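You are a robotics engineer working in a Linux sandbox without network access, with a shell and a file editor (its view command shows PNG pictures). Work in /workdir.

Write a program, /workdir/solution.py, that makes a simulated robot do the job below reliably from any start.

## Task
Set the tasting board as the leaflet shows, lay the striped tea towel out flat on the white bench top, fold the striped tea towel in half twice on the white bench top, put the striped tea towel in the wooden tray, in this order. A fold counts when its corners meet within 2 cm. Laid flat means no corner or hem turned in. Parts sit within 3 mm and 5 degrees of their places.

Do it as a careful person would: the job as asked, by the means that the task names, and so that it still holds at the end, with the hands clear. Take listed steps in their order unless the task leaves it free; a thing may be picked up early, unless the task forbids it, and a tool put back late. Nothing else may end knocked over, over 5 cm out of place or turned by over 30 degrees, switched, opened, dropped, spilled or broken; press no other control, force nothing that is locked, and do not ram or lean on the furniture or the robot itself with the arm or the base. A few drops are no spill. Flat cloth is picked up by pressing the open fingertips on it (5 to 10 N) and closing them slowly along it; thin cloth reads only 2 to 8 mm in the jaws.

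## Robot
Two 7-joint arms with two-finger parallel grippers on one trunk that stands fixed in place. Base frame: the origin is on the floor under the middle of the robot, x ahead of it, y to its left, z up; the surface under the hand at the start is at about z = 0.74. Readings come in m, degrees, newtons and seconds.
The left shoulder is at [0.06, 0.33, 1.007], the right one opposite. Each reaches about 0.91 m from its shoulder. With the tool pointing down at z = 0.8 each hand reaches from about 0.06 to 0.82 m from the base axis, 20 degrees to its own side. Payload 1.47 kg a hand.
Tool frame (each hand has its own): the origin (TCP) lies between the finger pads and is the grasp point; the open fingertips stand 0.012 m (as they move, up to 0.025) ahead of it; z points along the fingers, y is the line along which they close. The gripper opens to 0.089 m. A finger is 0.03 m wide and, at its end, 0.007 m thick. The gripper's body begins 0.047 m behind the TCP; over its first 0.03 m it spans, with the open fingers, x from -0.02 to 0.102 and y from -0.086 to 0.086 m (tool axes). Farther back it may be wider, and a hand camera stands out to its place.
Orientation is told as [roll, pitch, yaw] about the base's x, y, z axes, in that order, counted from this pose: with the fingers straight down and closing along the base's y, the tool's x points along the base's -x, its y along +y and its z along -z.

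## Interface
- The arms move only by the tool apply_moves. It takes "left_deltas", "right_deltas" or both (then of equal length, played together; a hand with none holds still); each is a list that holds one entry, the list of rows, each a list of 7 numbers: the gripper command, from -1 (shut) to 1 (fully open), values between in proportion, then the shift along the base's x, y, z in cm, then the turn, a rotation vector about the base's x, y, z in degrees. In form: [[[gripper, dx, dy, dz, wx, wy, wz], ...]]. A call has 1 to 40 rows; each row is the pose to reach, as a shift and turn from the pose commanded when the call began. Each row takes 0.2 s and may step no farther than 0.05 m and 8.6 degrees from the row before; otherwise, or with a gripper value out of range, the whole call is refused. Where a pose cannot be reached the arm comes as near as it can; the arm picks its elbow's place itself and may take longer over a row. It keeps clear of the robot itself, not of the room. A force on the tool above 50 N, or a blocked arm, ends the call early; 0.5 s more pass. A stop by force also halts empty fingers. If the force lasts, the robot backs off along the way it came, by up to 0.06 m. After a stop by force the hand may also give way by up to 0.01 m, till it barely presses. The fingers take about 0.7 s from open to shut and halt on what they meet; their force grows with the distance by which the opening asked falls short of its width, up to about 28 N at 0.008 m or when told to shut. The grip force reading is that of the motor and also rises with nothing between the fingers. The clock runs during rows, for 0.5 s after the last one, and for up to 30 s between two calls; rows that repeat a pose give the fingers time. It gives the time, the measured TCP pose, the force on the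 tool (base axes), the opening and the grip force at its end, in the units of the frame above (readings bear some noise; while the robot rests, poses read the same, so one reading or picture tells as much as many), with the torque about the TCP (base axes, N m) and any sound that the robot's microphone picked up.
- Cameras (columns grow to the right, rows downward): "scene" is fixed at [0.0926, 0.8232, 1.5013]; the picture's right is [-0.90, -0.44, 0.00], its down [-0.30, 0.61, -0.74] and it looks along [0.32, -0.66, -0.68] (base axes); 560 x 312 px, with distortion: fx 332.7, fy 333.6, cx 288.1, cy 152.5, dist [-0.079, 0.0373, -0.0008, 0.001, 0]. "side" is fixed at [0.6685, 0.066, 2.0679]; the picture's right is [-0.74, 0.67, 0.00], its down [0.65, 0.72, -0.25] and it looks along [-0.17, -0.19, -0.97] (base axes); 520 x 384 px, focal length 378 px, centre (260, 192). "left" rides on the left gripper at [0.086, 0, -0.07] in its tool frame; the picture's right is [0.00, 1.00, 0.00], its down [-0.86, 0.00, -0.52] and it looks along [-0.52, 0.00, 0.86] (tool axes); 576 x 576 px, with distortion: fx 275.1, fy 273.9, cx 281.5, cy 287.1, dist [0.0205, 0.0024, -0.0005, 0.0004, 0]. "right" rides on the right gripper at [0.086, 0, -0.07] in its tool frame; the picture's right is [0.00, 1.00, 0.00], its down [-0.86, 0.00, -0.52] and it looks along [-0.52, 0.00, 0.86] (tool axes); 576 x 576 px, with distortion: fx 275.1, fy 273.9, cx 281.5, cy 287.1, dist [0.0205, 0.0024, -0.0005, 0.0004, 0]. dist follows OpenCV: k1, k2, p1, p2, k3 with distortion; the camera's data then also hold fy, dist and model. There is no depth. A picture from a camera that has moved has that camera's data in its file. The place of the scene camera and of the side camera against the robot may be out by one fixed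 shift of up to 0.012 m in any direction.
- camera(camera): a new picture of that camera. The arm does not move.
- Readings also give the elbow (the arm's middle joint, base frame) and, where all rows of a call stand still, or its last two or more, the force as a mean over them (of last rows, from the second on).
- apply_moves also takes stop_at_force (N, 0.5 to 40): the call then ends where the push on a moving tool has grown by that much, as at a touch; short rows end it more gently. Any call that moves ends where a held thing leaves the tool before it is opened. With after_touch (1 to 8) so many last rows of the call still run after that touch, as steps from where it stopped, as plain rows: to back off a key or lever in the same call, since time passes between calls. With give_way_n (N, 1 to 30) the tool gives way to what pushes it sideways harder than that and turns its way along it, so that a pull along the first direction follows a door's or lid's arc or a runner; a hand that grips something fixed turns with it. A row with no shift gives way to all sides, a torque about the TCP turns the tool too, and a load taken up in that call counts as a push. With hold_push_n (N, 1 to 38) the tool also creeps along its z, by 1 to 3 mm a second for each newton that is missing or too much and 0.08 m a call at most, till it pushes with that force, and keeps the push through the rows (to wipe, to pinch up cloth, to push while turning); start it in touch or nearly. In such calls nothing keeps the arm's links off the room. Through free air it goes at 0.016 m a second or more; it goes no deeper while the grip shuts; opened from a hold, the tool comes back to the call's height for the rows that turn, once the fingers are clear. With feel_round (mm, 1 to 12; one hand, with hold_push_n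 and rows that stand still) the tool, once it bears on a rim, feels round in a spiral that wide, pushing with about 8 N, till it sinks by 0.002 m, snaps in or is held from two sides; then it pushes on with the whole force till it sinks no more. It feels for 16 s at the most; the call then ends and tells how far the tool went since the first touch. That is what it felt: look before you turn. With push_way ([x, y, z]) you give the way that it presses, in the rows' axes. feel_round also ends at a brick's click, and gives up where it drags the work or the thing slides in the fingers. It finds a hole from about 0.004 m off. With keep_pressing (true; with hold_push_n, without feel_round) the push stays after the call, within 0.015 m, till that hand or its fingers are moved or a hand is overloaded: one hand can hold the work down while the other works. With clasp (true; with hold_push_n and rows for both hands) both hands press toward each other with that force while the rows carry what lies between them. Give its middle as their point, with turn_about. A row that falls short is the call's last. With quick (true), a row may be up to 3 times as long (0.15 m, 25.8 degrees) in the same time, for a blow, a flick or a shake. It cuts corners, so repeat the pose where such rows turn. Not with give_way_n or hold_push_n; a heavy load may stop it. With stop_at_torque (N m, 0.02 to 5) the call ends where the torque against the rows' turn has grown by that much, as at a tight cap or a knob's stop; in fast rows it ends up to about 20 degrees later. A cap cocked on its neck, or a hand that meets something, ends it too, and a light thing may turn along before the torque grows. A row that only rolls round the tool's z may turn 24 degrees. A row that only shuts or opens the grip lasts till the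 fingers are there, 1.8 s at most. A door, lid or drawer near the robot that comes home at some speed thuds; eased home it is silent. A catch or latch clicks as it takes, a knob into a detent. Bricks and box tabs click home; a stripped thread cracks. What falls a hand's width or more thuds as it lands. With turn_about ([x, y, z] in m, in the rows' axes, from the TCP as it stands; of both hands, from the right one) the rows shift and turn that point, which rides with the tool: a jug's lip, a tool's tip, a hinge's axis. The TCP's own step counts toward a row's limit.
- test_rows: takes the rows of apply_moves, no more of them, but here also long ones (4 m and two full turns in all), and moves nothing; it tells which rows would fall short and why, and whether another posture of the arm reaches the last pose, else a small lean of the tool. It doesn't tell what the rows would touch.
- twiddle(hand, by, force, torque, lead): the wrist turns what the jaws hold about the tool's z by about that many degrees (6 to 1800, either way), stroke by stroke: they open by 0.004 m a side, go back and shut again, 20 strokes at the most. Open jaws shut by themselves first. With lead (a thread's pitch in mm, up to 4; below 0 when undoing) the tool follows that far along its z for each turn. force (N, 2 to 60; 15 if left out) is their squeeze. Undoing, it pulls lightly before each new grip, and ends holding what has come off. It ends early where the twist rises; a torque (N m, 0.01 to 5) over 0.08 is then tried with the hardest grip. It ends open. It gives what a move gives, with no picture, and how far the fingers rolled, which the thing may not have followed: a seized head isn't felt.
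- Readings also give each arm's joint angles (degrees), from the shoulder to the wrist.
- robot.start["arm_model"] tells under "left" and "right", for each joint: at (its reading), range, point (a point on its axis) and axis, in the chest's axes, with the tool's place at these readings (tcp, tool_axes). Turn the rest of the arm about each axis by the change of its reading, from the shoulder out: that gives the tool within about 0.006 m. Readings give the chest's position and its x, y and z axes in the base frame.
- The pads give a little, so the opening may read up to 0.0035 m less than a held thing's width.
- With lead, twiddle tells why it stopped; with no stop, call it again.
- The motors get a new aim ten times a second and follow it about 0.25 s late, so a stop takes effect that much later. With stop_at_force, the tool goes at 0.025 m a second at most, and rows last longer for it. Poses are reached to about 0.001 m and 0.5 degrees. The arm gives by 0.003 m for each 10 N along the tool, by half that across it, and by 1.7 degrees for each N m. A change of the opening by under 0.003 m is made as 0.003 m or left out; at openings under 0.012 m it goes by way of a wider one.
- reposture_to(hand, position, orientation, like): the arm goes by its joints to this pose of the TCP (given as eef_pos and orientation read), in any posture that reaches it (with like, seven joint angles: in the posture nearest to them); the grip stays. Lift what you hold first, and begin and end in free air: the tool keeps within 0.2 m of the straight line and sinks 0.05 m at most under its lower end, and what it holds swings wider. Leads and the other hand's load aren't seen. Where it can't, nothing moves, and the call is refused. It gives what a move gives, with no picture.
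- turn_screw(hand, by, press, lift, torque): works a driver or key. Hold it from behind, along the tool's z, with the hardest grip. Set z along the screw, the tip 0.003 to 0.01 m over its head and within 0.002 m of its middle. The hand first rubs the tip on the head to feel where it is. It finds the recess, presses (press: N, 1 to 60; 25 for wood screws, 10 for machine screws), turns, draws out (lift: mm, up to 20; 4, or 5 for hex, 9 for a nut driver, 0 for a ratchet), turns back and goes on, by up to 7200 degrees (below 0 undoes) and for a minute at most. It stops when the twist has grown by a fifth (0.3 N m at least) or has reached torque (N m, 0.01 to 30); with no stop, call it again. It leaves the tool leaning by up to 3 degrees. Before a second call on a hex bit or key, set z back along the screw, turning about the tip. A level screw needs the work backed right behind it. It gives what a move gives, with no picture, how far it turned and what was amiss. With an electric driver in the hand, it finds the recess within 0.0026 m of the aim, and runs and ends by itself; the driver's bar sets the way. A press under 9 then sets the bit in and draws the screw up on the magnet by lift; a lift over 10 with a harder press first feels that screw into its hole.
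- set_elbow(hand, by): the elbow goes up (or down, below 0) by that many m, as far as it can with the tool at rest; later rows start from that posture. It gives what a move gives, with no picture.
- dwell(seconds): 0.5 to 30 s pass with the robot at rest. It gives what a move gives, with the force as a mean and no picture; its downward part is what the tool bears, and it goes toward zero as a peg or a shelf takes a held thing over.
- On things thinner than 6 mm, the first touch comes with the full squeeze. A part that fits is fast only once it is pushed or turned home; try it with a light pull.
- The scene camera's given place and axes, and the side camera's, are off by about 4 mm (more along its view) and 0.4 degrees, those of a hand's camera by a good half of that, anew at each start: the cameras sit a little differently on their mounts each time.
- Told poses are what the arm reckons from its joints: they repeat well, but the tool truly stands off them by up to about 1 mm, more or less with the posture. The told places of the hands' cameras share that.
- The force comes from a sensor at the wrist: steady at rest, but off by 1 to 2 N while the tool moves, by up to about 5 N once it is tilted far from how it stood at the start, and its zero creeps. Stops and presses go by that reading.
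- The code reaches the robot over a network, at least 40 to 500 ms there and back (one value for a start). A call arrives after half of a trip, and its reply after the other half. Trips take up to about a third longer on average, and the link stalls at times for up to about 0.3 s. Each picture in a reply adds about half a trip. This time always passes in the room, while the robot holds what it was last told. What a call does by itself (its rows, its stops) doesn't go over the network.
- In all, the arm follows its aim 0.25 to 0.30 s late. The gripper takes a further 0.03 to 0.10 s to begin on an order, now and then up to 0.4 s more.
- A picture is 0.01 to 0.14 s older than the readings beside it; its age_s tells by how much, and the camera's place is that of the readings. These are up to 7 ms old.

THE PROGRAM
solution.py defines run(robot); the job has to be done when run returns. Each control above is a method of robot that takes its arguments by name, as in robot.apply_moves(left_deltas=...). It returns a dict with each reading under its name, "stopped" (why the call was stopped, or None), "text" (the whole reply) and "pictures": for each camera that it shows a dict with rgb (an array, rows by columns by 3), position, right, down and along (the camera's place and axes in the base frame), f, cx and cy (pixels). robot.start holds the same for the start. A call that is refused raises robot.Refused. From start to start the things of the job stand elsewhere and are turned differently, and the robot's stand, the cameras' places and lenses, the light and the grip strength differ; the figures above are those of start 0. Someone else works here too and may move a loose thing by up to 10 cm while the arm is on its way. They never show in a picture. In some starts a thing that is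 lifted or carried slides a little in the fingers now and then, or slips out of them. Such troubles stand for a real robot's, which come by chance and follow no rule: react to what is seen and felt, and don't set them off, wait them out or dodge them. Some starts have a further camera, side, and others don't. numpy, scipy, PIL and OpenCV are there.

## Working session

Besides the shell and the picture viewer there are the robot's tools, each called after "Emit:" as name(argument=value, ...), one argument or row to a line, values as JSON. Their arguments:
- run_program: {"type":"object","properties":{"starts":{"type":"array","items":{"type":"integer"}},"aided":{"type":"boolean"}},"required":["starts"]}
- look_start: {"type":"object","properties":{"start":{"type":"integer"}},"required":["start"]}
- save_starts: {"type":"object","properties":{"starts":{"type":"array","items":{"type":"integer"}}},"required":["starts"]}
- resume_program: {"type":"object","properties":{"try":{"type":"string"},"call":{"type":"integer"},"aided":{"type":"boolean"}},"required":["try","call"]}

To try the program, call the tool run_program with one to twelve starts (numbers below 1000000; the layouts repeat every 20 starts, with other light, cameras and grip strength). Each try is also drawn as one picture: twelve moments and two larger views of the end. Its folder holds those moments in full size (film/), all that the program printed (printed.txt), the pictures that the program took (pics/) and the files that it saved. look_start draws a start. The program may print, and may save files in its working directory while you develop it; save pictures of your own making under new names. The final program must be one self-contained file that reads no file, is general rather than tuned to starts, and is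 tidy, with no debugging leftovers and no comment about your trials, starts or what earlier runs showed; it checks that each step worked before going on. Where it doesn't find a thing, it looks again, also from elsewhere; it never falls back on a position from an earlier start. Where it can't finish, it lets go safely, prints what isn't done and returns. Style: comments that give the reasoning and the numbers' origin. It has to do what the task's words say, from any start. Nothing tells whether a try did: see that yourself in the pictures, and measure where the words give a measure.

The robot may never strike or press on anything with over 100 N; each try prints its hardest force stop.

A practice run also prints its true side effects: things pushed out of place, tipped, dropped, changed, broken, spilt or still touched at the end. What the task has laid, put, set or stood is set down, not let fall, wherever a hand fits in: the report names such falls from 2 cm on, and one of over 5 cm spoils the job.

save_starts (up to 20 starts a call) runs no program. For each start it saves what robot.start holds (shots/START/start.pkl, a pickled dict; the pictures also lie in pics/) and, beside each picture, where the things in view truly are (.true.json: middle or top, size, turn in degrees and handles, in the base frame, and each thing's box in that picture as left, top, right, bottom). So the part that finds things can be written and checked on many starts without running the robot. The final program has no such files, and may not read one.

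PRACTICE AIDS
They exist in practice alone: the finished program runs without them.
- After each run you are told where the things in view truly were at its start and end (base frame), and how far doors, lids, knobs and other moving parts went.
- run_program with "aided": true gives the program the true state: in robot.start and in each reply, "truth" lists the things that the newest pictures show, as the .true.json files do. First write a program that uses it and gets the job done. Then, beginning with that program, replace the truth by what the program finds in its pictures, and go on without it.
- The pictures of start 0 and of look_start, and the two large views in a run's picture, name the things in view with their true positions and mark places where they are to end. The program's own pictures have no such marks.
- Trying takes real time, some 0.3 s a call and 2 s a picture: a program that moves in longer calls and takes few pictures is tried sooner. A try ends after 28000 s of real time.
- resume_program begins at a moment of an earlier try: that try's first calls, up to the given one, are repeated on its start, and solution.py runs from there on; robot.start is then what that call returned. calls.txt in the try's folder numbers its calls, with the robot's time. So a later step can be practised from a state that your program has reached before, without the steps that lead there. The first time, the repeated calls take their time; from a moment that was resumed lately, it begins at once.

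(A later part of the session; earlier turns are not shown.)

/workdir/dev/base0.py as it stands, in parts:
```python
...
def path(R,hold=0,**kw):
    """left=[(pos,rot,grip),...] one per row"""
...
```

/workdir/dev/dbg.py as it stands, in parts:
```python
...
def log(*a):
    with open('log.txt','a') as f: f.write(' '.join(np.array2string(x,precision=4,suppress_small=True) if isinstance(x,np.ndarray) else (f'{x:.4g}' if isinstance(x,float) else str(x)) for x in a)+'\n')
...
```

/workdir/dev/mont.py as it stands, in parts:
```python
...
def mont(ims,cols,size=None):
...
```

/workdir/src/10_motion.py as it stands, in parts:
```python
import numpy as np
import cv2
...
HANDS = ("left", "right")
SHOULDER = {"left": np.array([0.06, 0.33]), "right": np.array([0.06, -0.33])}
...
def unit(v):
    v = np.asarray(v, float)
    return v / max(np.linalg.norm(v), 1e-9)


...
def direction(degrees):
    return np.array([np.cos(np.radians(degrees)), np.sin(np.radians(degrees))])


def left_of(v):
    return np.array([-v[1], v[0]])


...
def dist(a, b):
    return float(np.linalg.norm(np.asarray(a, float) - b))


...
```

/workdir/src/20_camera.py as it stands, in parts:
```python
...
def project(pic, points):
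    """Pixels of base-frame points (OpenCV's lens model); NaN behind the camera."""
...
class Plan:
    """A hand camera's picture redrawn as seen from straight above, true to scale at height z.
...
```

View /workdir/v/a.jpg

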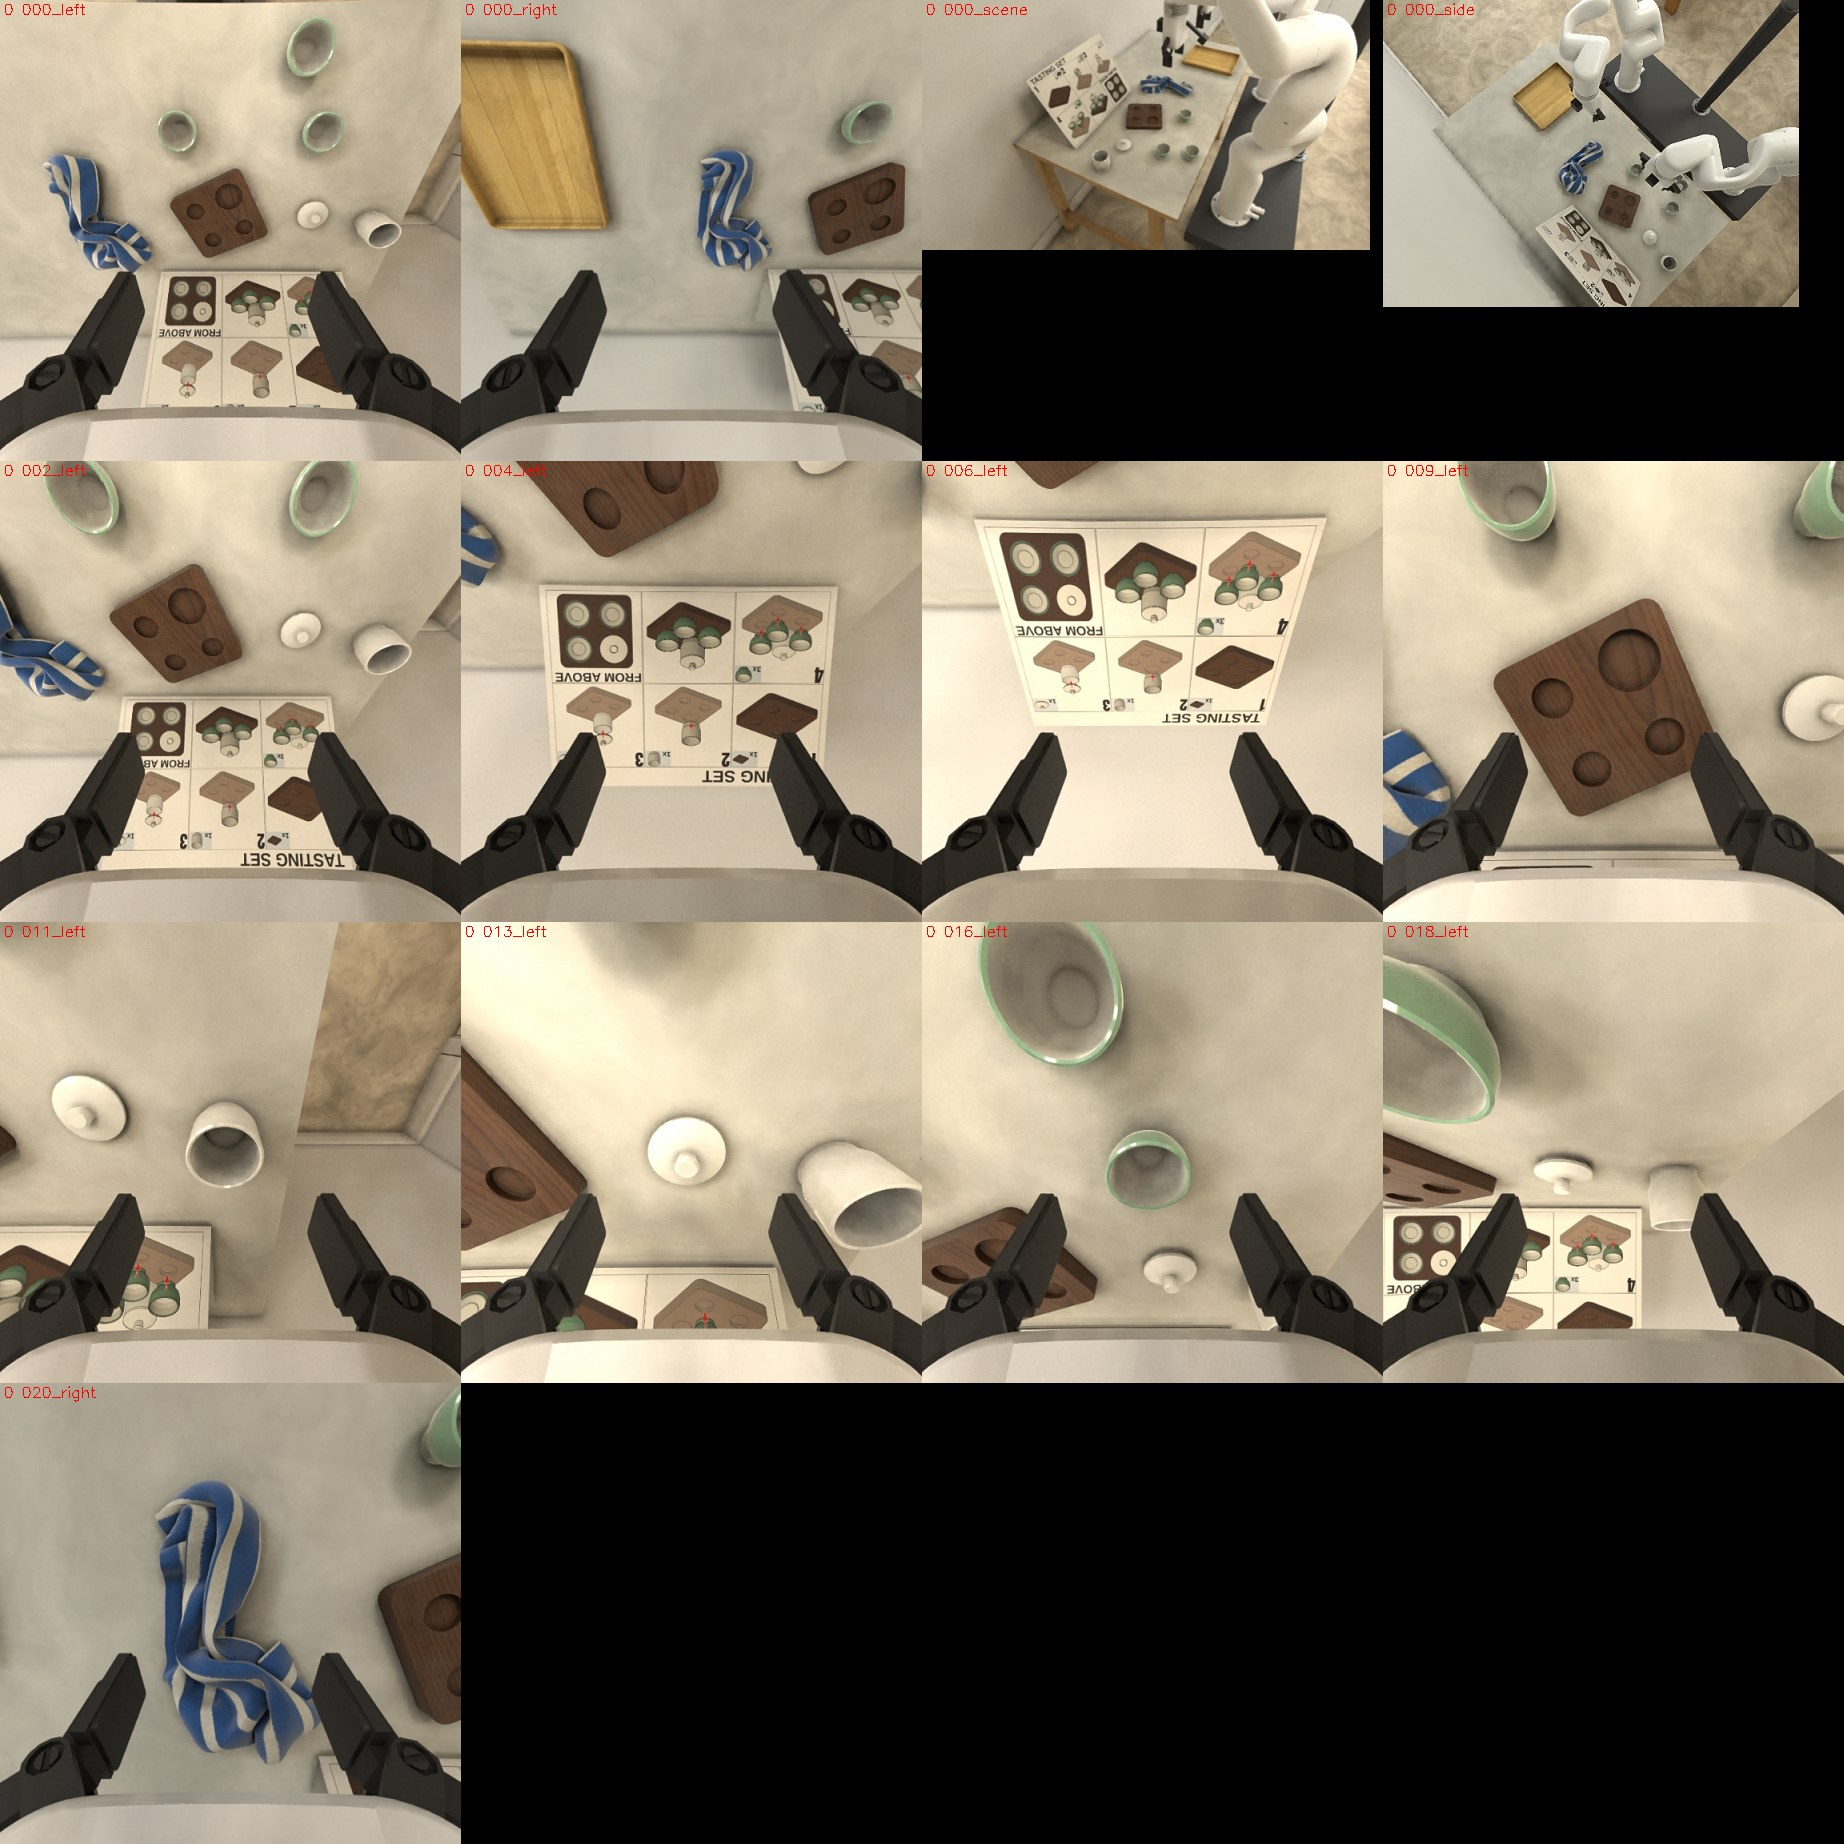

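```bash
cd /workdir && python3 - <<'P'
import cv2,numpy as np,json,sys
exec(open('src/10_motion.py').read()); exec(open('src/20_camera.py').read())
r='runs/002_start0/pics/'
def ld(n):
    p=json.load(open(r+n+'.json')); p={k:(np.array(v) if isinstance(v,list) else v) for k,v in p.items()}; p['rgb']=cv2.imread(r+n+'.png')[...,::-1].copy(); return p
def side(p,c,w=0.045,h=0.075,cell=0.0002):
    t=left_of(unit(np.array(c)-p['position'][:2])); us=np.arange(w,-w,-cell); zs=np.arange(0.73+h,0.73,-cell)
    P=np.zeros((len(zs),len(us),3)); P[...,:2]=np.array(c)+us[None,:,None]*t; P[...,2]=zs[:,None]
    uv=project(p,P).astype(np.float32); im=cv2.remap(p['rgb'],uv[...,0],uv[...,1],cv2.INTER_CUBIC)
    im=np.clip((im.astype(float)-120)*1.9,0,255).astype(np.uint8)
    for z in np.arange(0.74,0.805,0.01): y=int((0.73+h-z)/cell); im[y:y+1,:30]=(255,0,0)
    for u in np.arange(-0.04,0.041,0.01): x=int((w-u)/cell); im[-15:,x]=(255,0,0)
    return im
p=ld('018_left'); print(p['position'])
a=side(p,[0.496,0.254]); b=side(p,[0.514,0.37])
P=Plan(ld('009_left'),(0.39,-0.035),(0.61,0.185),0.758,0.0005); c=P.rgb.astype(np.uint8)[:375]
cv2.imwrite('v/a.jpg',np.hstack([a[:375],b[:375],np.clip(c*1.6,0,255).astype(np.uint8)])[...,::-1])
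P
python3 - <<'P'
import pickle,numpy as np
for s in range(0,20,3):
    d=pickle.load(open(f'/workdir/shots/{s}/start.pkl','rb')); print(s,d['left_eef_pos'],d['right_eef_pos'],d['left_orientation'],list(d['pictures']))
P
```

```text
[0.2907 0.2996 0.8392]
0 [0.383, 0.0827, 1.0639] [0.3889, -0.2513, 1.0652] [0.0, 0.0, 0.0] ['scene', 'right', 'left', 'side']
3 [0.4288, 0.174, 0.9986] [0.4242, -0.1853, 1.0455] [0.0, 0.0, 0.0] ['scene', 'right', 'left', 'side']
6 [0.4276, 0.1754, 1.039] [0.5056, -0.2504, 1.0033] [0.0, 0.0, -0.1] ['scene', 'right', 'left', 'side']
9 [0.4057, 0.2226, 1.0882] [0.4206, -0.192, 1.0111] [0.0, 0.0, 0.0] ['scene', 'right', 'left', 'side']
12 [0.426, 0.1808, 1.0714] [0.4229, -0.1872, 1.0045] [0.0, 0.0, 0.0] ['scene', 'right', 'left', 'side']
15 [0.5404, 0.3479, 0.9844] [0.3823, -0.0828, 1.0729] [0.0, -0.1, 0.0] ['scene', 'right', 'left', 'side']
18 [0.4345, 0.3105, 1.0483] [0.4333, -0.1629, 1.0505] [0.0, 0.0, 0.1] ['scene', 'right', 'left', 'side']
```

View /workdir/v/a.jpg

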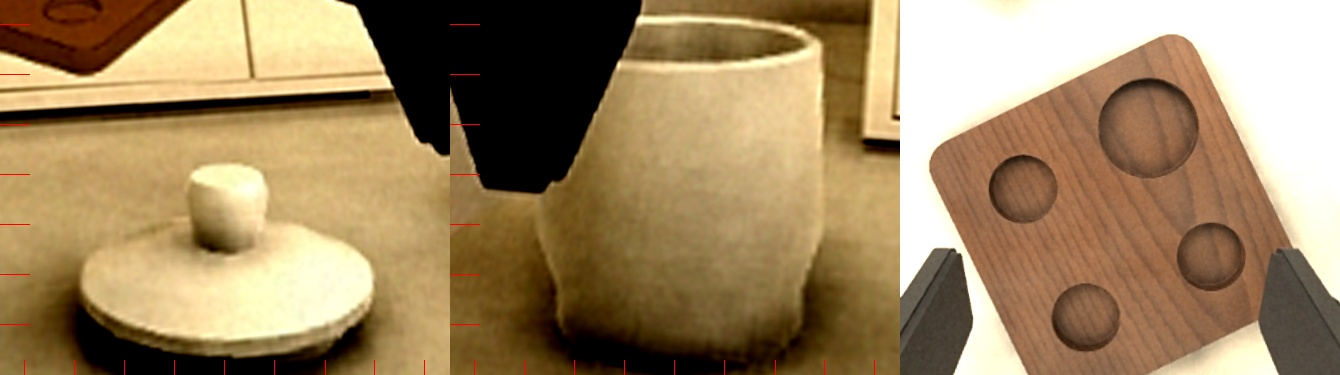

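```bash
cd /workdir && python3 - <<'P'
import cv2,numpy as np,json,sys,glob
exec(open('src/10_motion.py').read()); exec(open('src/20_camera.py').read())
r='runs/002_start0/pics/'
def ld(n):
    p=json.load(open(r+n+'.json')); p={k:(np.array(v) if isinstance(v,list) else v) for k,v in p.items()}; p['rgb']=cv2.imread(r+n+'.png')[...,::-1].copy(); return p
def prof(p,c,z,f,r0,r1):
    th=np.radians(np.arange(0,360,5)); rs=np.arange(r0,r1,0.0005); best=None
    im=f(p['rgb'].astype(np.float32)+1)
    for dx in np.arange(-.007,.0071,.0005):
      for dy in np.arange(-.007,.0071,.0005):
        P=np.stack([c[0]+dx+np.outer(np.cos(th),rs),c[1]+dy+np.outer(np.sin(th),rs),np.full((72,len(rs)),z)],-1)
        uv=project(p,P).astype(np.float32); v=cv2.remap(im,uv[...,0],uv[...,1],cv2.INTER_LINEAR).mean(0); s=(np.diff(v)**2).sum()
        if best is None or s>best[0]: best=(s,dx,dy,v)
    print(round(best[1]*1e3,1),round(best[2]*1e3,1),' '.join(f'{1e3*(a+.00025):.1f}:{100*b:.0f}' for a,b in zip(rs,np.diff(best[3])) if abs(b)>0.012))
lum=lambda c:np.log(c.sum(2)); gr=lambda c:3*np.log(c[...,1]/np.sqrt(c[...,0]*c[...,2]))
prof(ld('011_left'),(0.514,0.37),0.796,lum,0.02,0.034)
prof(ld('013_left'),(0.496,0.254),0.749,lum,0.024,0.034)
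prof(ld('016_left'),(0.342,0.229),0.778,gr,0.02,0.034)
p=ld('009_left')
for c,r0 in (((0.39+0.128*.5,-0.035+0.248*.5),0.02),((0.39+0.188*.5,-0.035+0.123*.5),0.012),((0.39+0.256*.5,-0.035+0.311*.5),0.012),((0.39+0.317*.5,-0.035+0.186*.5),0.012)): print(c); prof(p,c,0.758,lum,r0,r0+0.01)
D=[];G=[];B=[]
for s in range(20):
    T={}
    for f in glob.glob(f'shots/{s}/pics/*.true.json'):
        for t in json.load(open(f))['things']: T[(t['name'],tuple(t.get('centre',t.get('top'))))]=t
    parts=[np.array(k[1][:2]) for k in T if k[0] in('brewing cup','china lid','tasting bowl')]
    b=[t for k,t in T.items() if k[0]=='tasting board'][0]; lf=[t for k,t in T.items() if k[0]=='leaflet']
    D+=[dist(q,SHOULDER['left']) for q in parts]; G.append(min(dist(a,c) for a in parts for c in parts if a is not c))
    B.append((round(dist(b['centre'][:2],SHOULDER['left']),2),round(lf[0]['centre'][0]-0.0965-max([b['centre'][0]+0.05]+[q[0] for q in parts]),2) if lf else None))
print(np.round(sorted(D)[:10],3),np.round(sorted(D)[-4:],3),np.round(sorted(G)[:6],3)); print(B)
P
```

```text
1.5 -0.5 20.2:1 21.2:1 21.8:1 22.3:1 22.8:1 24.8:13 25.3:31 25.8:15 26.3:5 26.8:3 27.3:-2 27.8:-5 28.3:-10 28.8:-8 29.3:-2
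1.5 -0.0 28.8:-7 29.3:-15 29.8:-16 30.3:-2 30.8:2 31.3:2 31.8:3 32.3:3 32.8:3 33.3:2 33.8:2
3.5 0.5 23.3:1 23.8:4 24.3:10 24.8:13 25.3:10 25.8:6 26.3:-1 26.8:-4 27.3:-7 27.8:-9 28.3:-7 28.8:-4 29.3:-2 29.8:-1
(0.454, 0.089)
-0.0 -0.0 20.2:-5 20.8:-6 21.2:-7 21.8:-7 22.3:-6 22.8:-3 23.3:-6 23.8:-7 24.3:7 24.8:32 25.3:34 25.8:10
(0.484, 0.026499999999999996)
0.5 -0.0 12.2:-4 12.8:-4 13.3:-4 13.8:-5 14.3:-7 14.8:-10 15.3:-9 15.8:-6 16.3:2 16.8:29 17.3:40 17.8:13
(0.518, 0.1205)
-0.0 -0.0 12.2:-5 12.8:-4 13.3:-3 13.8:-4 14.3:-8 14.8:-6 15.3:-3 15.8:-3 16.3:4 16.8:24 17.3:31 17.8:11 18.3:-1 18.8:-1
(0.5485, 0.057999999999999996)
-0.0 -0.0 12.2:-4 12.8:-4 13.3:-5 13.8:-7 14.3:-6 14.8:-5 15.3:-4 15.8:-4 16.3:4 16.8:26 17.3:32 17.8:12
[0.176 0.211 0.22  0.221 0.234 0.235 0.239 0.248 0.254 0.255] [0.632 0.644 0.646 0.677] [0.084 0.089 0.094 0.096 0.097 0.097]
[(0.51, 0.1), (0.49, 0.09), (0.48, np.float64(0.08)), (0.57, 0.07), (0.56, 0.07), (0.6, None), (0.6, None), (0.52, 0.08), (0.51, np.float64(0.14)), (0.64, None), (0.49, 0.13), (0.49, np.float64(0.12)), (0.43, np.float64(0.11)), (0.59, None), (0.56, None), (0.57, 0.11), (0.62, None), (0.56, 0.12), (0.45, np.float64(0.07)), (0.61, None)]
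```

```bash
cd /workdir && cat > src/20_camera.py <<'P'


# ---------------------------------------------------------------------------- pictures

def project(pic, points):
    """Pixels of base-frame points (OpenCV's lens model); NaN behind the camera."""
    d = np.asarray(points, float) - pic["position"]
    depth = d @ pic["along"]
    depth = np.where(depth > 1e-3, depth, np.nan)
    x, y = (d @ pic["right"]) / depth, (d @ pic["down"]) / depth
    if pic.get("dist") is not None:
        k1, k2, p1, p2, k3 = pic["dist"]
        r2 = x * x + y * y
        gain = 1 + r2 * (k1 + r2 * (k2 + r2 * k3))
        x, y = (x * gain + 2 * p1 * x * y + p2 * (r2 + 2 * x * x),
                y * gain + p1 * (r2 + 2 * y * y) + 2 * p2 * x * y)
    return np.stack([pic["cx"] + pic["f"] * x, pic["cy"] + pic.get("fy", pic["f"]) * y], -1)


def camera_axes(pic):
    return np.column_stack([pic["right"], pic["down"], pic["along"]])


def remounted(pic, mount):
    """The picture with its camera shifted (m) and turned (rad) by mount, in its own axes."""
    right, down, along = (camera_axes(pic) @ Rotation.from_rotvec(mount[3:]).as_matrix()).T
    return {**pic, "position": pic["position"] + camera_axes(pic) @ mount[:3],
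            "right": right, "down": down, "along": along}


def fit_mount(views, z):
    """How the camera sits on its mount, from the same spots at height z in several views.

    Each view is a picture and where it puts the spots; the right mount makes the views agree.
    """
    def disagreement(mount):
        places = []
        for pic, spots in views:
            true = remounted(pic, mount)
            rays = np.column_stack([spots, np.full(len(spots), z)]) - pic["position"]
            rays = rays @ camera_axes(pic) @ camera_axes(true).T
            places.append(true["position"][:2] + rays[:, :2] * (z - true["position"][2]) / rays[:, 2:])
        # Spots are good to 0.4 mm; the mount is said to be off by 2.5 mm and 0.25 degrees.
        return np.concatenate([(places - np.mean(places, 0)).ravel() / 0.0004,
                               mount[:3] / 0.0025, mount[3:] / np.radians(0.25)])

    return least_squares(disagreement, np.zeros(6), x_scale=0.002, loss="soft_l1").x


def unobstructed(pic, uv):
    """Pixels of a hand camera that its fingers, what they hold and the gripper leave free."""
    u, v = uv[..., 0], uv[..., 1]
    if pic["gap"] > 0.08:
        free = (v < 330) | ((u > 192) & (u < 374) & (v < 495))
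    else:
        free = v < 296
    return free & (u > 1) & (u < 574) & (v > 1)


class Plan:
    """A hand camera's picture redrawn as seen from straight above, true to scale at height z.

    Rows run along x and columns along y. The colours are divided by the bench top's, which
    takes out the light and the colour cast.
    """

    def __init__(self, pic, z, centre=None, reach=0.45, cell=0.001):
        if centre is None:
            centre = pic["position"][:2] + 0.12 * unit(pic["along"][:2])
        self.pic, self.z, self.cell = pic, z, cell
        self.low = np.asarray(centre, float) - reach
        xs, ys = (np.arange(a, a + 2 * r, cell) for a, r in zip(self.low, np.broadcast_to(reach, 2)))
        self.xy = np.stack(np.meshgrid(xs, ys, indexing="ij"), -1)
        uv = project(pic, np.dstack([self.xy, np.full(self.xy.shape[:2], z)]))
        uv = np.nan_to_num(uv, nan=-9.0).astype(np.float32)
        self.seen = unobstructed(pic, uv)
        self.colour = cv2.remap(balanced(pic), uv[..., 0], uv[..., 1], cv2.INTER_LINEAR,
                                borderMode=cv2.BORDER_REPLICATE)

    def sample(self, image, xy):
        """The image's values at base-frame places, from the nearest cell."""
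        index = np.rint((np.asarray(xy) - self.low) / self.cell).astype(int)
        return image[np.clip(index[..., 0], 0, image.shape[0] - 1),
                     np.clip(index[..., 1], 0, image.shape[1] - 1)]

    def disc(self, diameter):
        size = 2 * int(diameter / self.cell / 2) + 1
        return cv2.getStructuringElement(cv2.MORPH_ELLIPSE, (size, size))

    def closed(self, mask, diameter):
        return cv2.morphologyEx(mask.astype(np.uint8), cv2.MORPH_CLOSE, self.disc(diameter)) > 0

    def opened(self, mask, diameter):
        return cv2.morphologyEx(mask.astype(np.uint8), cv2.MORPH_OPEN, self.disc(diameter)) > 0

    def outlines(self, mask):
        """Each blob's outline in base-frame metres, the largest blob first."""
        found, _ = cv2.findContours(mask.astype(np.uint8), cv2.RETR_EXTERNAL, cv2.CHAIN_APPROX_NONE)
        found = sorted(found, key=cv2.contourArea, reverse=True)
        return [self.low + self.cell * c[:, 0, ::-1] for c in found]

    def filled(self, outline):
        mask = np.zeros(self.seen.shape, np.uint8)
        cells = np.rint((outline - self.low) / self.cell).astype(np.int32)[:, ::-1]
        return cv2.fillPoly(mask, [np.ascontiguousarray(cells)], 1) > 0

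    def shows_all(self, outline):
        """Whether the picture shows some 5 mm all round this outline."""
        round_it = outline[:, None] + 0.005 * np.array([[1, 0], [-1, 0], [0, 1], [0, -1]])
        inside = (round_it > self.low).all() and (round_it < self.xy[-1, -1]).all()
        return bool(inside and self.sample(self.seen, round_it).all())


def balanced(pic):
    """The picture divided by the bench top's colour: the commonest bright, nearly grey one."""
    if "balanced" not in pic:
        rgb = pic["rgb"].astype(np.float32) + 1.0
        pixels = rgb[:296:3, ::3].reshape(-1, 3)
        tint = pixels[:, 2] / pixels[:, 0]
        grey = pixels[(tint > 0.62) & (tint < 1.25)]
        grey = grey if len(grey) > 500 else pixels
        bright = grey[grey.sum(1) >= np.percentile(grey.sum(1), 55)]
        pic["balanced"] = rgb / np.median(bright, axis=0)
    return pic["balanced"]


def area_of(outline):
    return cv2.contourArea(outline.astype(np.float32))
P
cat > src/30_room.py <<'P'


# ---------------------------------------------------------------------------- the bench

BENCH_Z = 0.74
# Sizes as the hand cameras measure them.
BOARD_SIDE, BOARD_Z = 0.149, BENCH_Z + 0.018
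TRAY_SIZE, TRAY_FLOOR_Z, TRAY_RIM_Z, TRAY_WALL = (0.225, 0.28), BENCH_Z + 0.005, BENCH_Z + 0.025, 0.008


class Block:
    """An upright obstacle: a rectangle, grown by a radius, up to a height."""

    def __init__(self, xy, top, size=(0.0, 0.0), yaw=0.0, radius=0.0):
        self.xy, self.size = np.array(xy, float), np.array(size, float)
        self.top, self.yaw, self.radius = top, yaw, radius

    @classmethod
    def round_outline(cls, outline, top):
        """The smallest block round an outline; its yaw is that of its shorter side."""
        xy, size, yaw = cv2.minAreaRect((1000 * outline).astype(np.float32))
        yaw += 90.0 if size[0] > size[1] else 0.0
        return cls(np.array(xy) / 1000, top, np.sort(size) / 1000, (yaw + 90.0) % 180.0 - 90.0)

    @property
    def axes(self):
        return np.array([direction(self.yaw), direction(self.yaw + 90.0)])

    def beside(self, xy):
        """Level distance of places from the block; below zero inside it."""
        out = np.abs((np.asarray(xy)[..., :2] - self.xy) @ self.axes.T) - self.size / 2
        return (np.linalg.norm(np.maximum(out, 0), axis=-1) + np.minimum(out.max(-1), 0)
                - self.radius)

    def clearance(self, points):
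        return np.maximum(self.beside(points), points[..., 2] - self.top).min()


def dark_wood(plan):
    red, _, blue = np.moveaxis(plan.colour, -1, 0)
    return plan.opened((red < 0.62) & (blue < 0.42) & (red > 1.15 * blue) & plan.seen, 0.004)


def find_board(pic):
    plan = Plan(pic, BOARD_Z, cell=0.0015)
    for outline in plan.outlines(dark_wood(plan))[:4]:
        block = Block.round_outline(outline, BOARD_Z)
        # A slanting view adds up to 18 mm of the board's side to its top.
        if (np.abs(block.size - BOARD_SIDE - 0.006) < 0.014).all() and plan.shows_all(outline):
            return block
    return None


def find_tray(pic):
    """The tray, and whether all of it shows."""
    plan = Plan(pic, TRAY_RIM_Z, cell=0.0015)
    red, green, blue = np.moveaxis(plan.colour, -1, 0)
    wood = plan.opened((red > 1.6 * blue) & (green > 1.3 * blue) & (red > 0.3) & plan.seen, 0.005)
    for outline in plan.outlines(plan.closed(wood, 0.01))[:4]:
        block = Block.round_outline(cv2.convexHull(outline.astype(np.float32))[:, 0], TRAY_RIM_Z)
        if plan.shows_all(outline):
            if (np.abs(block.size - TRAY_SIZE) < 0.02).all():
                return block, True
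        elif area_of(outline) > 0.015 and (block.size < np.add(TRAY_SIZE, 0.03)).all():
            return block, False
    return None, False


def find_front_edge(pic, tray):
    """The x of the bench's front edge: the first long colour step in front of the tray."""
    near = tray.xy[0] - np.abs(tray.axes[:, 0]) @ tray.size / 2
    plan = Plan(pic, BENCH_Z, (near - 0.11, tray.xy[1] + 0.1), (0.09, 0.25), cell=0.002)
    step = np.abs(np.log(plan.colour[3:] / plan.colour[:-3])).sum(2)
    seen = plan.seen[3:] & plan.seen[:-3]
    steps = np.array([np.median(s[ok]) if ok.sum() > 60 else 0.0 for s, ok in zip(step, seen)])
    peaks = [i for i in range(1, len(steps) - 1) if steps[i] > 0.12 and steps[i] == steps[i - 1:i + 2].max()]
    return plan.xy[peaks[-1], 0, 0] + 0.003 if peaks else None


def find_leaflet(pic, board):
    """The leaning card behind the board as three steps, told by its prints of the board."""
    plan = Plan(pic, BENCH_Z, board.xy + (0.28, 0.0), (0.17, 0.3), cell=0.002)
    prints = [o for o in plan.outlines(dark_wood(plan))
              if 0.001 < area_of(o) < 0.03 and board.beside(o).min() > 0.02]
    if not prints:
        return None
    # The card has a blank margin round its prints, is 0.42 wide, 0.265 high and 0.19 deep.
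    front, right = np.vstack(prints).min(0) - (0.035, 0.04)
    return [Block((front + back + 0.15, right + 0.25), BENCH_Z + up, (0.3, 0.5))
            for back, up in ((0.0, 0.06), (0.04, 0.13), (0.09, 0.27))]


# ---------------------------------------------------------------------------- round things

# edge: radius of the sharpest circle in a picture, at height rim over the thing's foot;
# outward: whether the picture gets brighter (or, if green, greener) outward across it.
Kind = namedtuple("Kind", "name edge rim outward green height")
CUP = Kind("brewing cup", 0.0254, 0.056, 1, False, 0.056)
LID = Kind("lid", 0.0295, 0.009, -1, False, 0.029)
BOWL = Kind("bowl", 0.0248, 0.038, 1, True, 0.038)
LARGE_RECESS = Kind("large recess", 0.025, 0.0, 1, False, 0.0)
SMALL_RECESS = Kind("small recess", 0.0171, 0.0, 1, False, 0.0)
AROUND = np.array([direction(a) for a in range(0, 360, 5)])


def channel(colour, green):
    if green:
        return 3 * np.log(colour[..., 1] / np.sqrt(colour[..., 0] * colour[..., 2]))
    return np.log(colour.sum(-1))


def fit_ring(pic, kind, xy, z):
    """Middle and radius of the kind's edge near xy, and the share of the circle that fits."""
    steps = np.arange(-0.004, 0.0041, 0.00025)
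    radius = kind.edge
    for _ in range(3):
        places = xy + AROUND[:, None] * (radius + steps)[:, None]
        uv = project(pic, np.dstack([places, np.full(places.shape[:2], z)]))
        uv = np.nan_to_num(uv, nan=-9.0).astype(np.float32)
        profiles = channel(cv2.remap(balanced(pic), uv[..., 0], uv[..., 1], cv2.INTER_LINEAR,
                                     borderMode=cv2.BORDER_REPLICATE), kind.green)
        slope = kind.outward * cv2.GaussianBlur(np.gradient(profiles, axis=1), (9, 3), 1.5)
        weight = np.maximum(slope - 0.6 * slope.max(1, keepdims=True), 0) + 1e-9
        out = weight @ steps / weight.sum(1)
        clear = slope.max(1) > 0.004
        if clear.sum() < 18:
            return xy, radius, 0.0
        design = np.column_stack([AROUND, np.ones(len(AROUND))])[clear]
        fit = least_squares(lambda p: (design @ p - out[clear]) / 0.0003, np.zeros(3),
                            x_scale=0.001, loss="cauchy")
        xy, radius = xy + fit.x[:2], radius + fit.x[2]
    return xy, radius, np.sum(np.abs(fit.fun) < 2.0) / len(AROUND)


def looks_like(plan, kind, xy):
    """Tells the kinds apart by their colours just inside and outside the edge."""
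    inside, outside = (np.median(plan.sample(plan.colour, xy + AROUND * (kind.edge + d)), 0)
                       for d in (-0.004, 0.003 if kind is LID else 0.0015))
    if kind is BOWL:
        return channel(outside, True) > 0.15 and inside.mean() > 0.3
    if kind is CUP:
        return channel(outside, True) < 0.1 and outside.mean() > 0.7 and inside.mean() > 0.25
    if kind is LID:
        return inside.mean() > max(0.8, 1.06 * outside.mean())
    return outside.mean() < 0.55 and outside[0] > 1.1 * outside[2]


def find_rings(pic, kind, foot_z, centre=None, reach=0.45):
    """The middles of all things of this kind that stand at foot_z, the clearest first."""
    plan = Plan(pic, foot_z + kind.rim, centre, reach)
    image = cv2.GaussianBlur(channel(plan.colour, kind.green), (0, 0), 0.8)
    gx, gy = np.gradient(image)
    # Only the way of each slope counts, once it is clearly above the grain (2 % a mm).
    scale = kind.outward * plan.seen / (np.hypot(gx, gy) + 0.02)
    half = int(kind.edge / plan.cell) + 3
    kx, ky = np.mgrid[-half:half + 1, -half:half + 1].astype(np.float32)
    band = np.exp(-0.5 * (np.hypot(kx, ky) - kind.edge / plan.cell) ** 2 / 0.5)
    band /= band.sum() * kind.edge / plan.cell
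    score = (cv2.filter2D((gx * scale).astype(np.float32), -1, kx * band)
             + cv2.filter2D((gy * scale).astype(np.float32), -1, ky * band))
    peaks = (score > 0.3) & (score == cv2.dilate(score, np.ones((31, 31), np.uint8)))
    found = []
    for xy in plan.xy[peaks][np.argsort(-score[peaks])][:10]:
        xy, radius, share = fit_ring(pic, kind, xy, plan.z)
        if share > 0.55 and abs(radius - kind.edge) < 0.0014 and looks_like(plan, kind, xy):
            found.append(xy)
    return found
P
sed -i 's/^import numpy as np/from collections import namedtuple\n\nimport numpy as np/' src/10_motion.py
cat > dev/t_room.py <<'P'
import pickle,json,glob,sys,time
for f in ('10_motion','20_camera','30_room'): exec(open(f'/workdir/src/{f}.py').read())
NAMES={'brewing cup':CUP,'china lid':LID,'tasting bowl':BOWL}
for s in sorted(int(d.split('/')[-1]) for d in glob.glob('/workdir/shots/*')):
    d=pickle.load(open(f'/workdir/shots/{s}/start.pkl','rb')); T={}
    for f in glob.glob(f'/workdir/shots/{s}/pics/*.true.json'):
        for t in json.load(open(f))['things']: T[(t['name'],tuple(t.get('centre',t.get('top'))))]=t
    g=lambda n:[np.array(k[1][:2]) for k in T if k[0]==n]
    L,R=[{**{k:(np.array(v) if isinstance(v,list) else v) for k,v in d['pictures'][h].items()},'gap':0.089} for h in HANDS]
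    out=[f'{s:3d}']; t0=time.time()
    b=find_board(L); vis=lambda p,q,z,r:unobstructed(p,project(p,np.column_stack([q+AROUND*r,np.full(72,z)]))).all()
    out.append('B%.0f'%(1e3*dist(b.xy,g('tasting board')[0])) if b else ('B-MISS' if vis(L,g('tasting board')[0],0.758,0.11) else 'B.'))
    if b:
        out.append('R%d+%d'%tuple(len(find_rings(L,k,BOARD_Z,b.xy,0.1)) for k in(LARGE_RECESS,SMALL_RECESS)))
        lf=find_leaflet(L,b)
        out.append('L'+(str(np.round(1e3*(lf[0].xy-[0.15,0.25]-(g('leaflet')[0]-[0.0965,0.21])))) if lf and g('leaflet') else str(bool(lf))))
    for n,k in NAMES.items():
        F=find_rings(L,k,BENCH_Z)
        for q in g(n):
            m=[f for f in F if dist(f,q)<0.012]
            out.append(n.split()[1][0]+('%.0f'%(1e3*dist(m[0],q)) if m else ('-MISS' if vis(L,q,0.74+k.rim,0.03) else '.')))
        out+=[f'FALSE {n} {np.round(f,2)}' for f in F if min(dist(f,q) for q in g(n))>=0.012]
    t,w=find_tray(R); out.append('T'+('%.0f %s'%(1e3*dist(t.xy,g('wooden tray')[0]),w) if t and g('wooden tray') else str(t)))
    if g('wooden tray'):
        e=find_front_edge(R,Block(g('wooden tray')[0],0,TRAY_SIZE)); out.append('E'+('%.0f'%(1e3*(e-g('white bench top')[0][0]+0.34)) if e else '-'))
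    print(*out,'%.1fs'%(time.time()-t0))
P
python3 dev/t_room.py
```

```text
  0 B3 R1+3 L[-16. -55.] c1 l1 b0 b0 b1 T7 False E- 1.0s
  1 B2 R1+3 L[-15. -30.] c3 l. b4 b4 b4 T6 False E- 0.8s
  2 B3 R1+3 L[-11. -51.] c5 l6 b5 b5 b4 T10 False E- 0.9s
  3 B. c5 l4 b2 b2 b. T22 False E-9 0.7s
  4 B5 R1+3 L[-10.  24.] c6 l6 b6 b7 b7 T4 False E- 0.8s
  5 B10 R1+3 LTrue c4 l5 b5 b. b5 T8 False E39 0.7s
  6 B3 R1+3 LTrue c7 l4 b4 b. b3 T9 False E-7 0.8s
  7 B3 R1+3 L[ -7. -12.] c4 l4 b4 b3 b. T<__main__.Block object at 0x7fc309103cb0> 0.8s
  8 B. c4 l. b. b. b4 T<__main__.Block object at 0x7fc322fdf1c0> 0.7s
  9 B. c4 l4 b-MISS b-MISS b-MISS T42 False E-11 0.6s
 10 B1 R1+3 L[ -6. -63.] c3 l2 b2 b1 b0 T4 False E- 0.8s
 11 B3 R1+3 L[-15.  -4.] c3 l. b3 b. b. T<__main__.Block object at 0x7fc308c4c440> 0.8s
 12 B4 R1+3 L[-13.   2.] c. FALSE brewing cup [0.34 0.15] l5 b-MISS b6 b5 T105 False E- 0.8s
 13 B. c. l4 b. b-MISS b. T18 False E-7 0.6s
 14 B4 R1+3 LTrue c4 l3 b2 b. b2 T4 False E-11 0.8s
 15 B. c3 l1 b. b4 b. T<__main__.Block object at 0x7fc322fdf1c0> 0.6s
 16 B11 R1+3 LTrue c4 l5 b-MISS b4 b3 T5 False E-11 0.7s
 17 B. c. l5 b5 b8 b2 T9 False E39 0.6s
 18 B1 R1+3 L[  4. 144.] c2 l3 b. b-MISS b. T7 False E- 0.7s
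 19 B. c6 l5 b5 b4 b4 T18 False E-7 0.6s
```

```bash
cd /workdir && cat > dev/t2.py <<'P'
import pickle,json,glob,sys,time
for f in ('10_motion','20_camera','30_room'): exec(open(f'/workdir/src/{f}.py').read())
sys.path.insert(0,'/workdir/dev'); from mont import mont
ims=[]
for s,h in ((9,'left'),(12,'left'),(16,'left'),(18,'left'),(5,'right'),(17,'right'),(9,'right'),(14,'right')):
    d=pickle.load(open(f'/workdir/shots/{s}/start.pkl','rb')); p={**{k:(np.array(v) if isinstance(v,list) else v) for k,v in d['pictures'][h].items()},'gap':0.089}
    ims.append(cv2.resize(np.clip(balanced(p)*200,0,255).astype(np.uint8)[:400,:,::-1],None,fx=.8,fy=.8))
    if h=='left':
        T=json.load(open(f'/workdir/shots/{s}/pics/000_left.true.json'))['things']
        for t in T:
            if t['name']=='tasting bowl':
                xy=np.array(t['centre'][:2]); P=Plan(p,0.778,xy,0.05)
                best=max((fit_ring(p,BOWL,xy+[a,b],0.778) for a in(-.004,0,.004) for b in(-.004,0,.004)),key=lambda r:r[2])
                print(s,np.round(best[0],3),round(best[1],4),round(best[2],2),[np.round(channel(np.median(P.sample(P.colour,best[0]+AROUND*(BOWL.edge+q)),0),True),2) for q in(-.004,.0015)])
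cv2.imwrite('/workdir/v/a.jpg',mont(ims,4))
P
python3 dev/t2.py
```

```text
9 [0.498 0.229] 0.0227 0.81 [np.float32(0.11), np.float32(0.29)]
9 [0.509 0.322] 0.0226 0.69 [np.float32(0.05), np.float32(0.27)]
9 [0.47  0.137] 0.0227 0.74 [np.float32(0.09), np.float32(0.25)]
12 [0.565 0.361] 0.0229 0.6 [np.float32(0.01), np.float32(0.27)]
12 [0.275 0.344] 0.0239 0.78 [np.float32(-0.01), np.float32(0.37)]
12 [0.373 0.018] 0.0245 0.62 [np.float32(0.02), np.float32(0.33)]
16 [0.533 0.242] 0.0231 0.68 [np.float32(0.04), np.float32(0.29)]
16 [0.49  0.026] 0.024 0.65 [np.float32(0.03), np.float32(0.34)]
16 [0.413 0.296] 0.0243 0.9 [np.float32(0.01), np.float32(0.36)]
18 [0.29  0.039] 0.0217 0.51 [np.float32(0.02), np.float32(0.3)]
18 [0.591 0.411] 0.0235 0.57 [np.float32(0.04), np.float32(0.29)]
18 [0.254 0.222] 0.0249 0.54 [np.float32(0.06), np.float32(0.39)]
```

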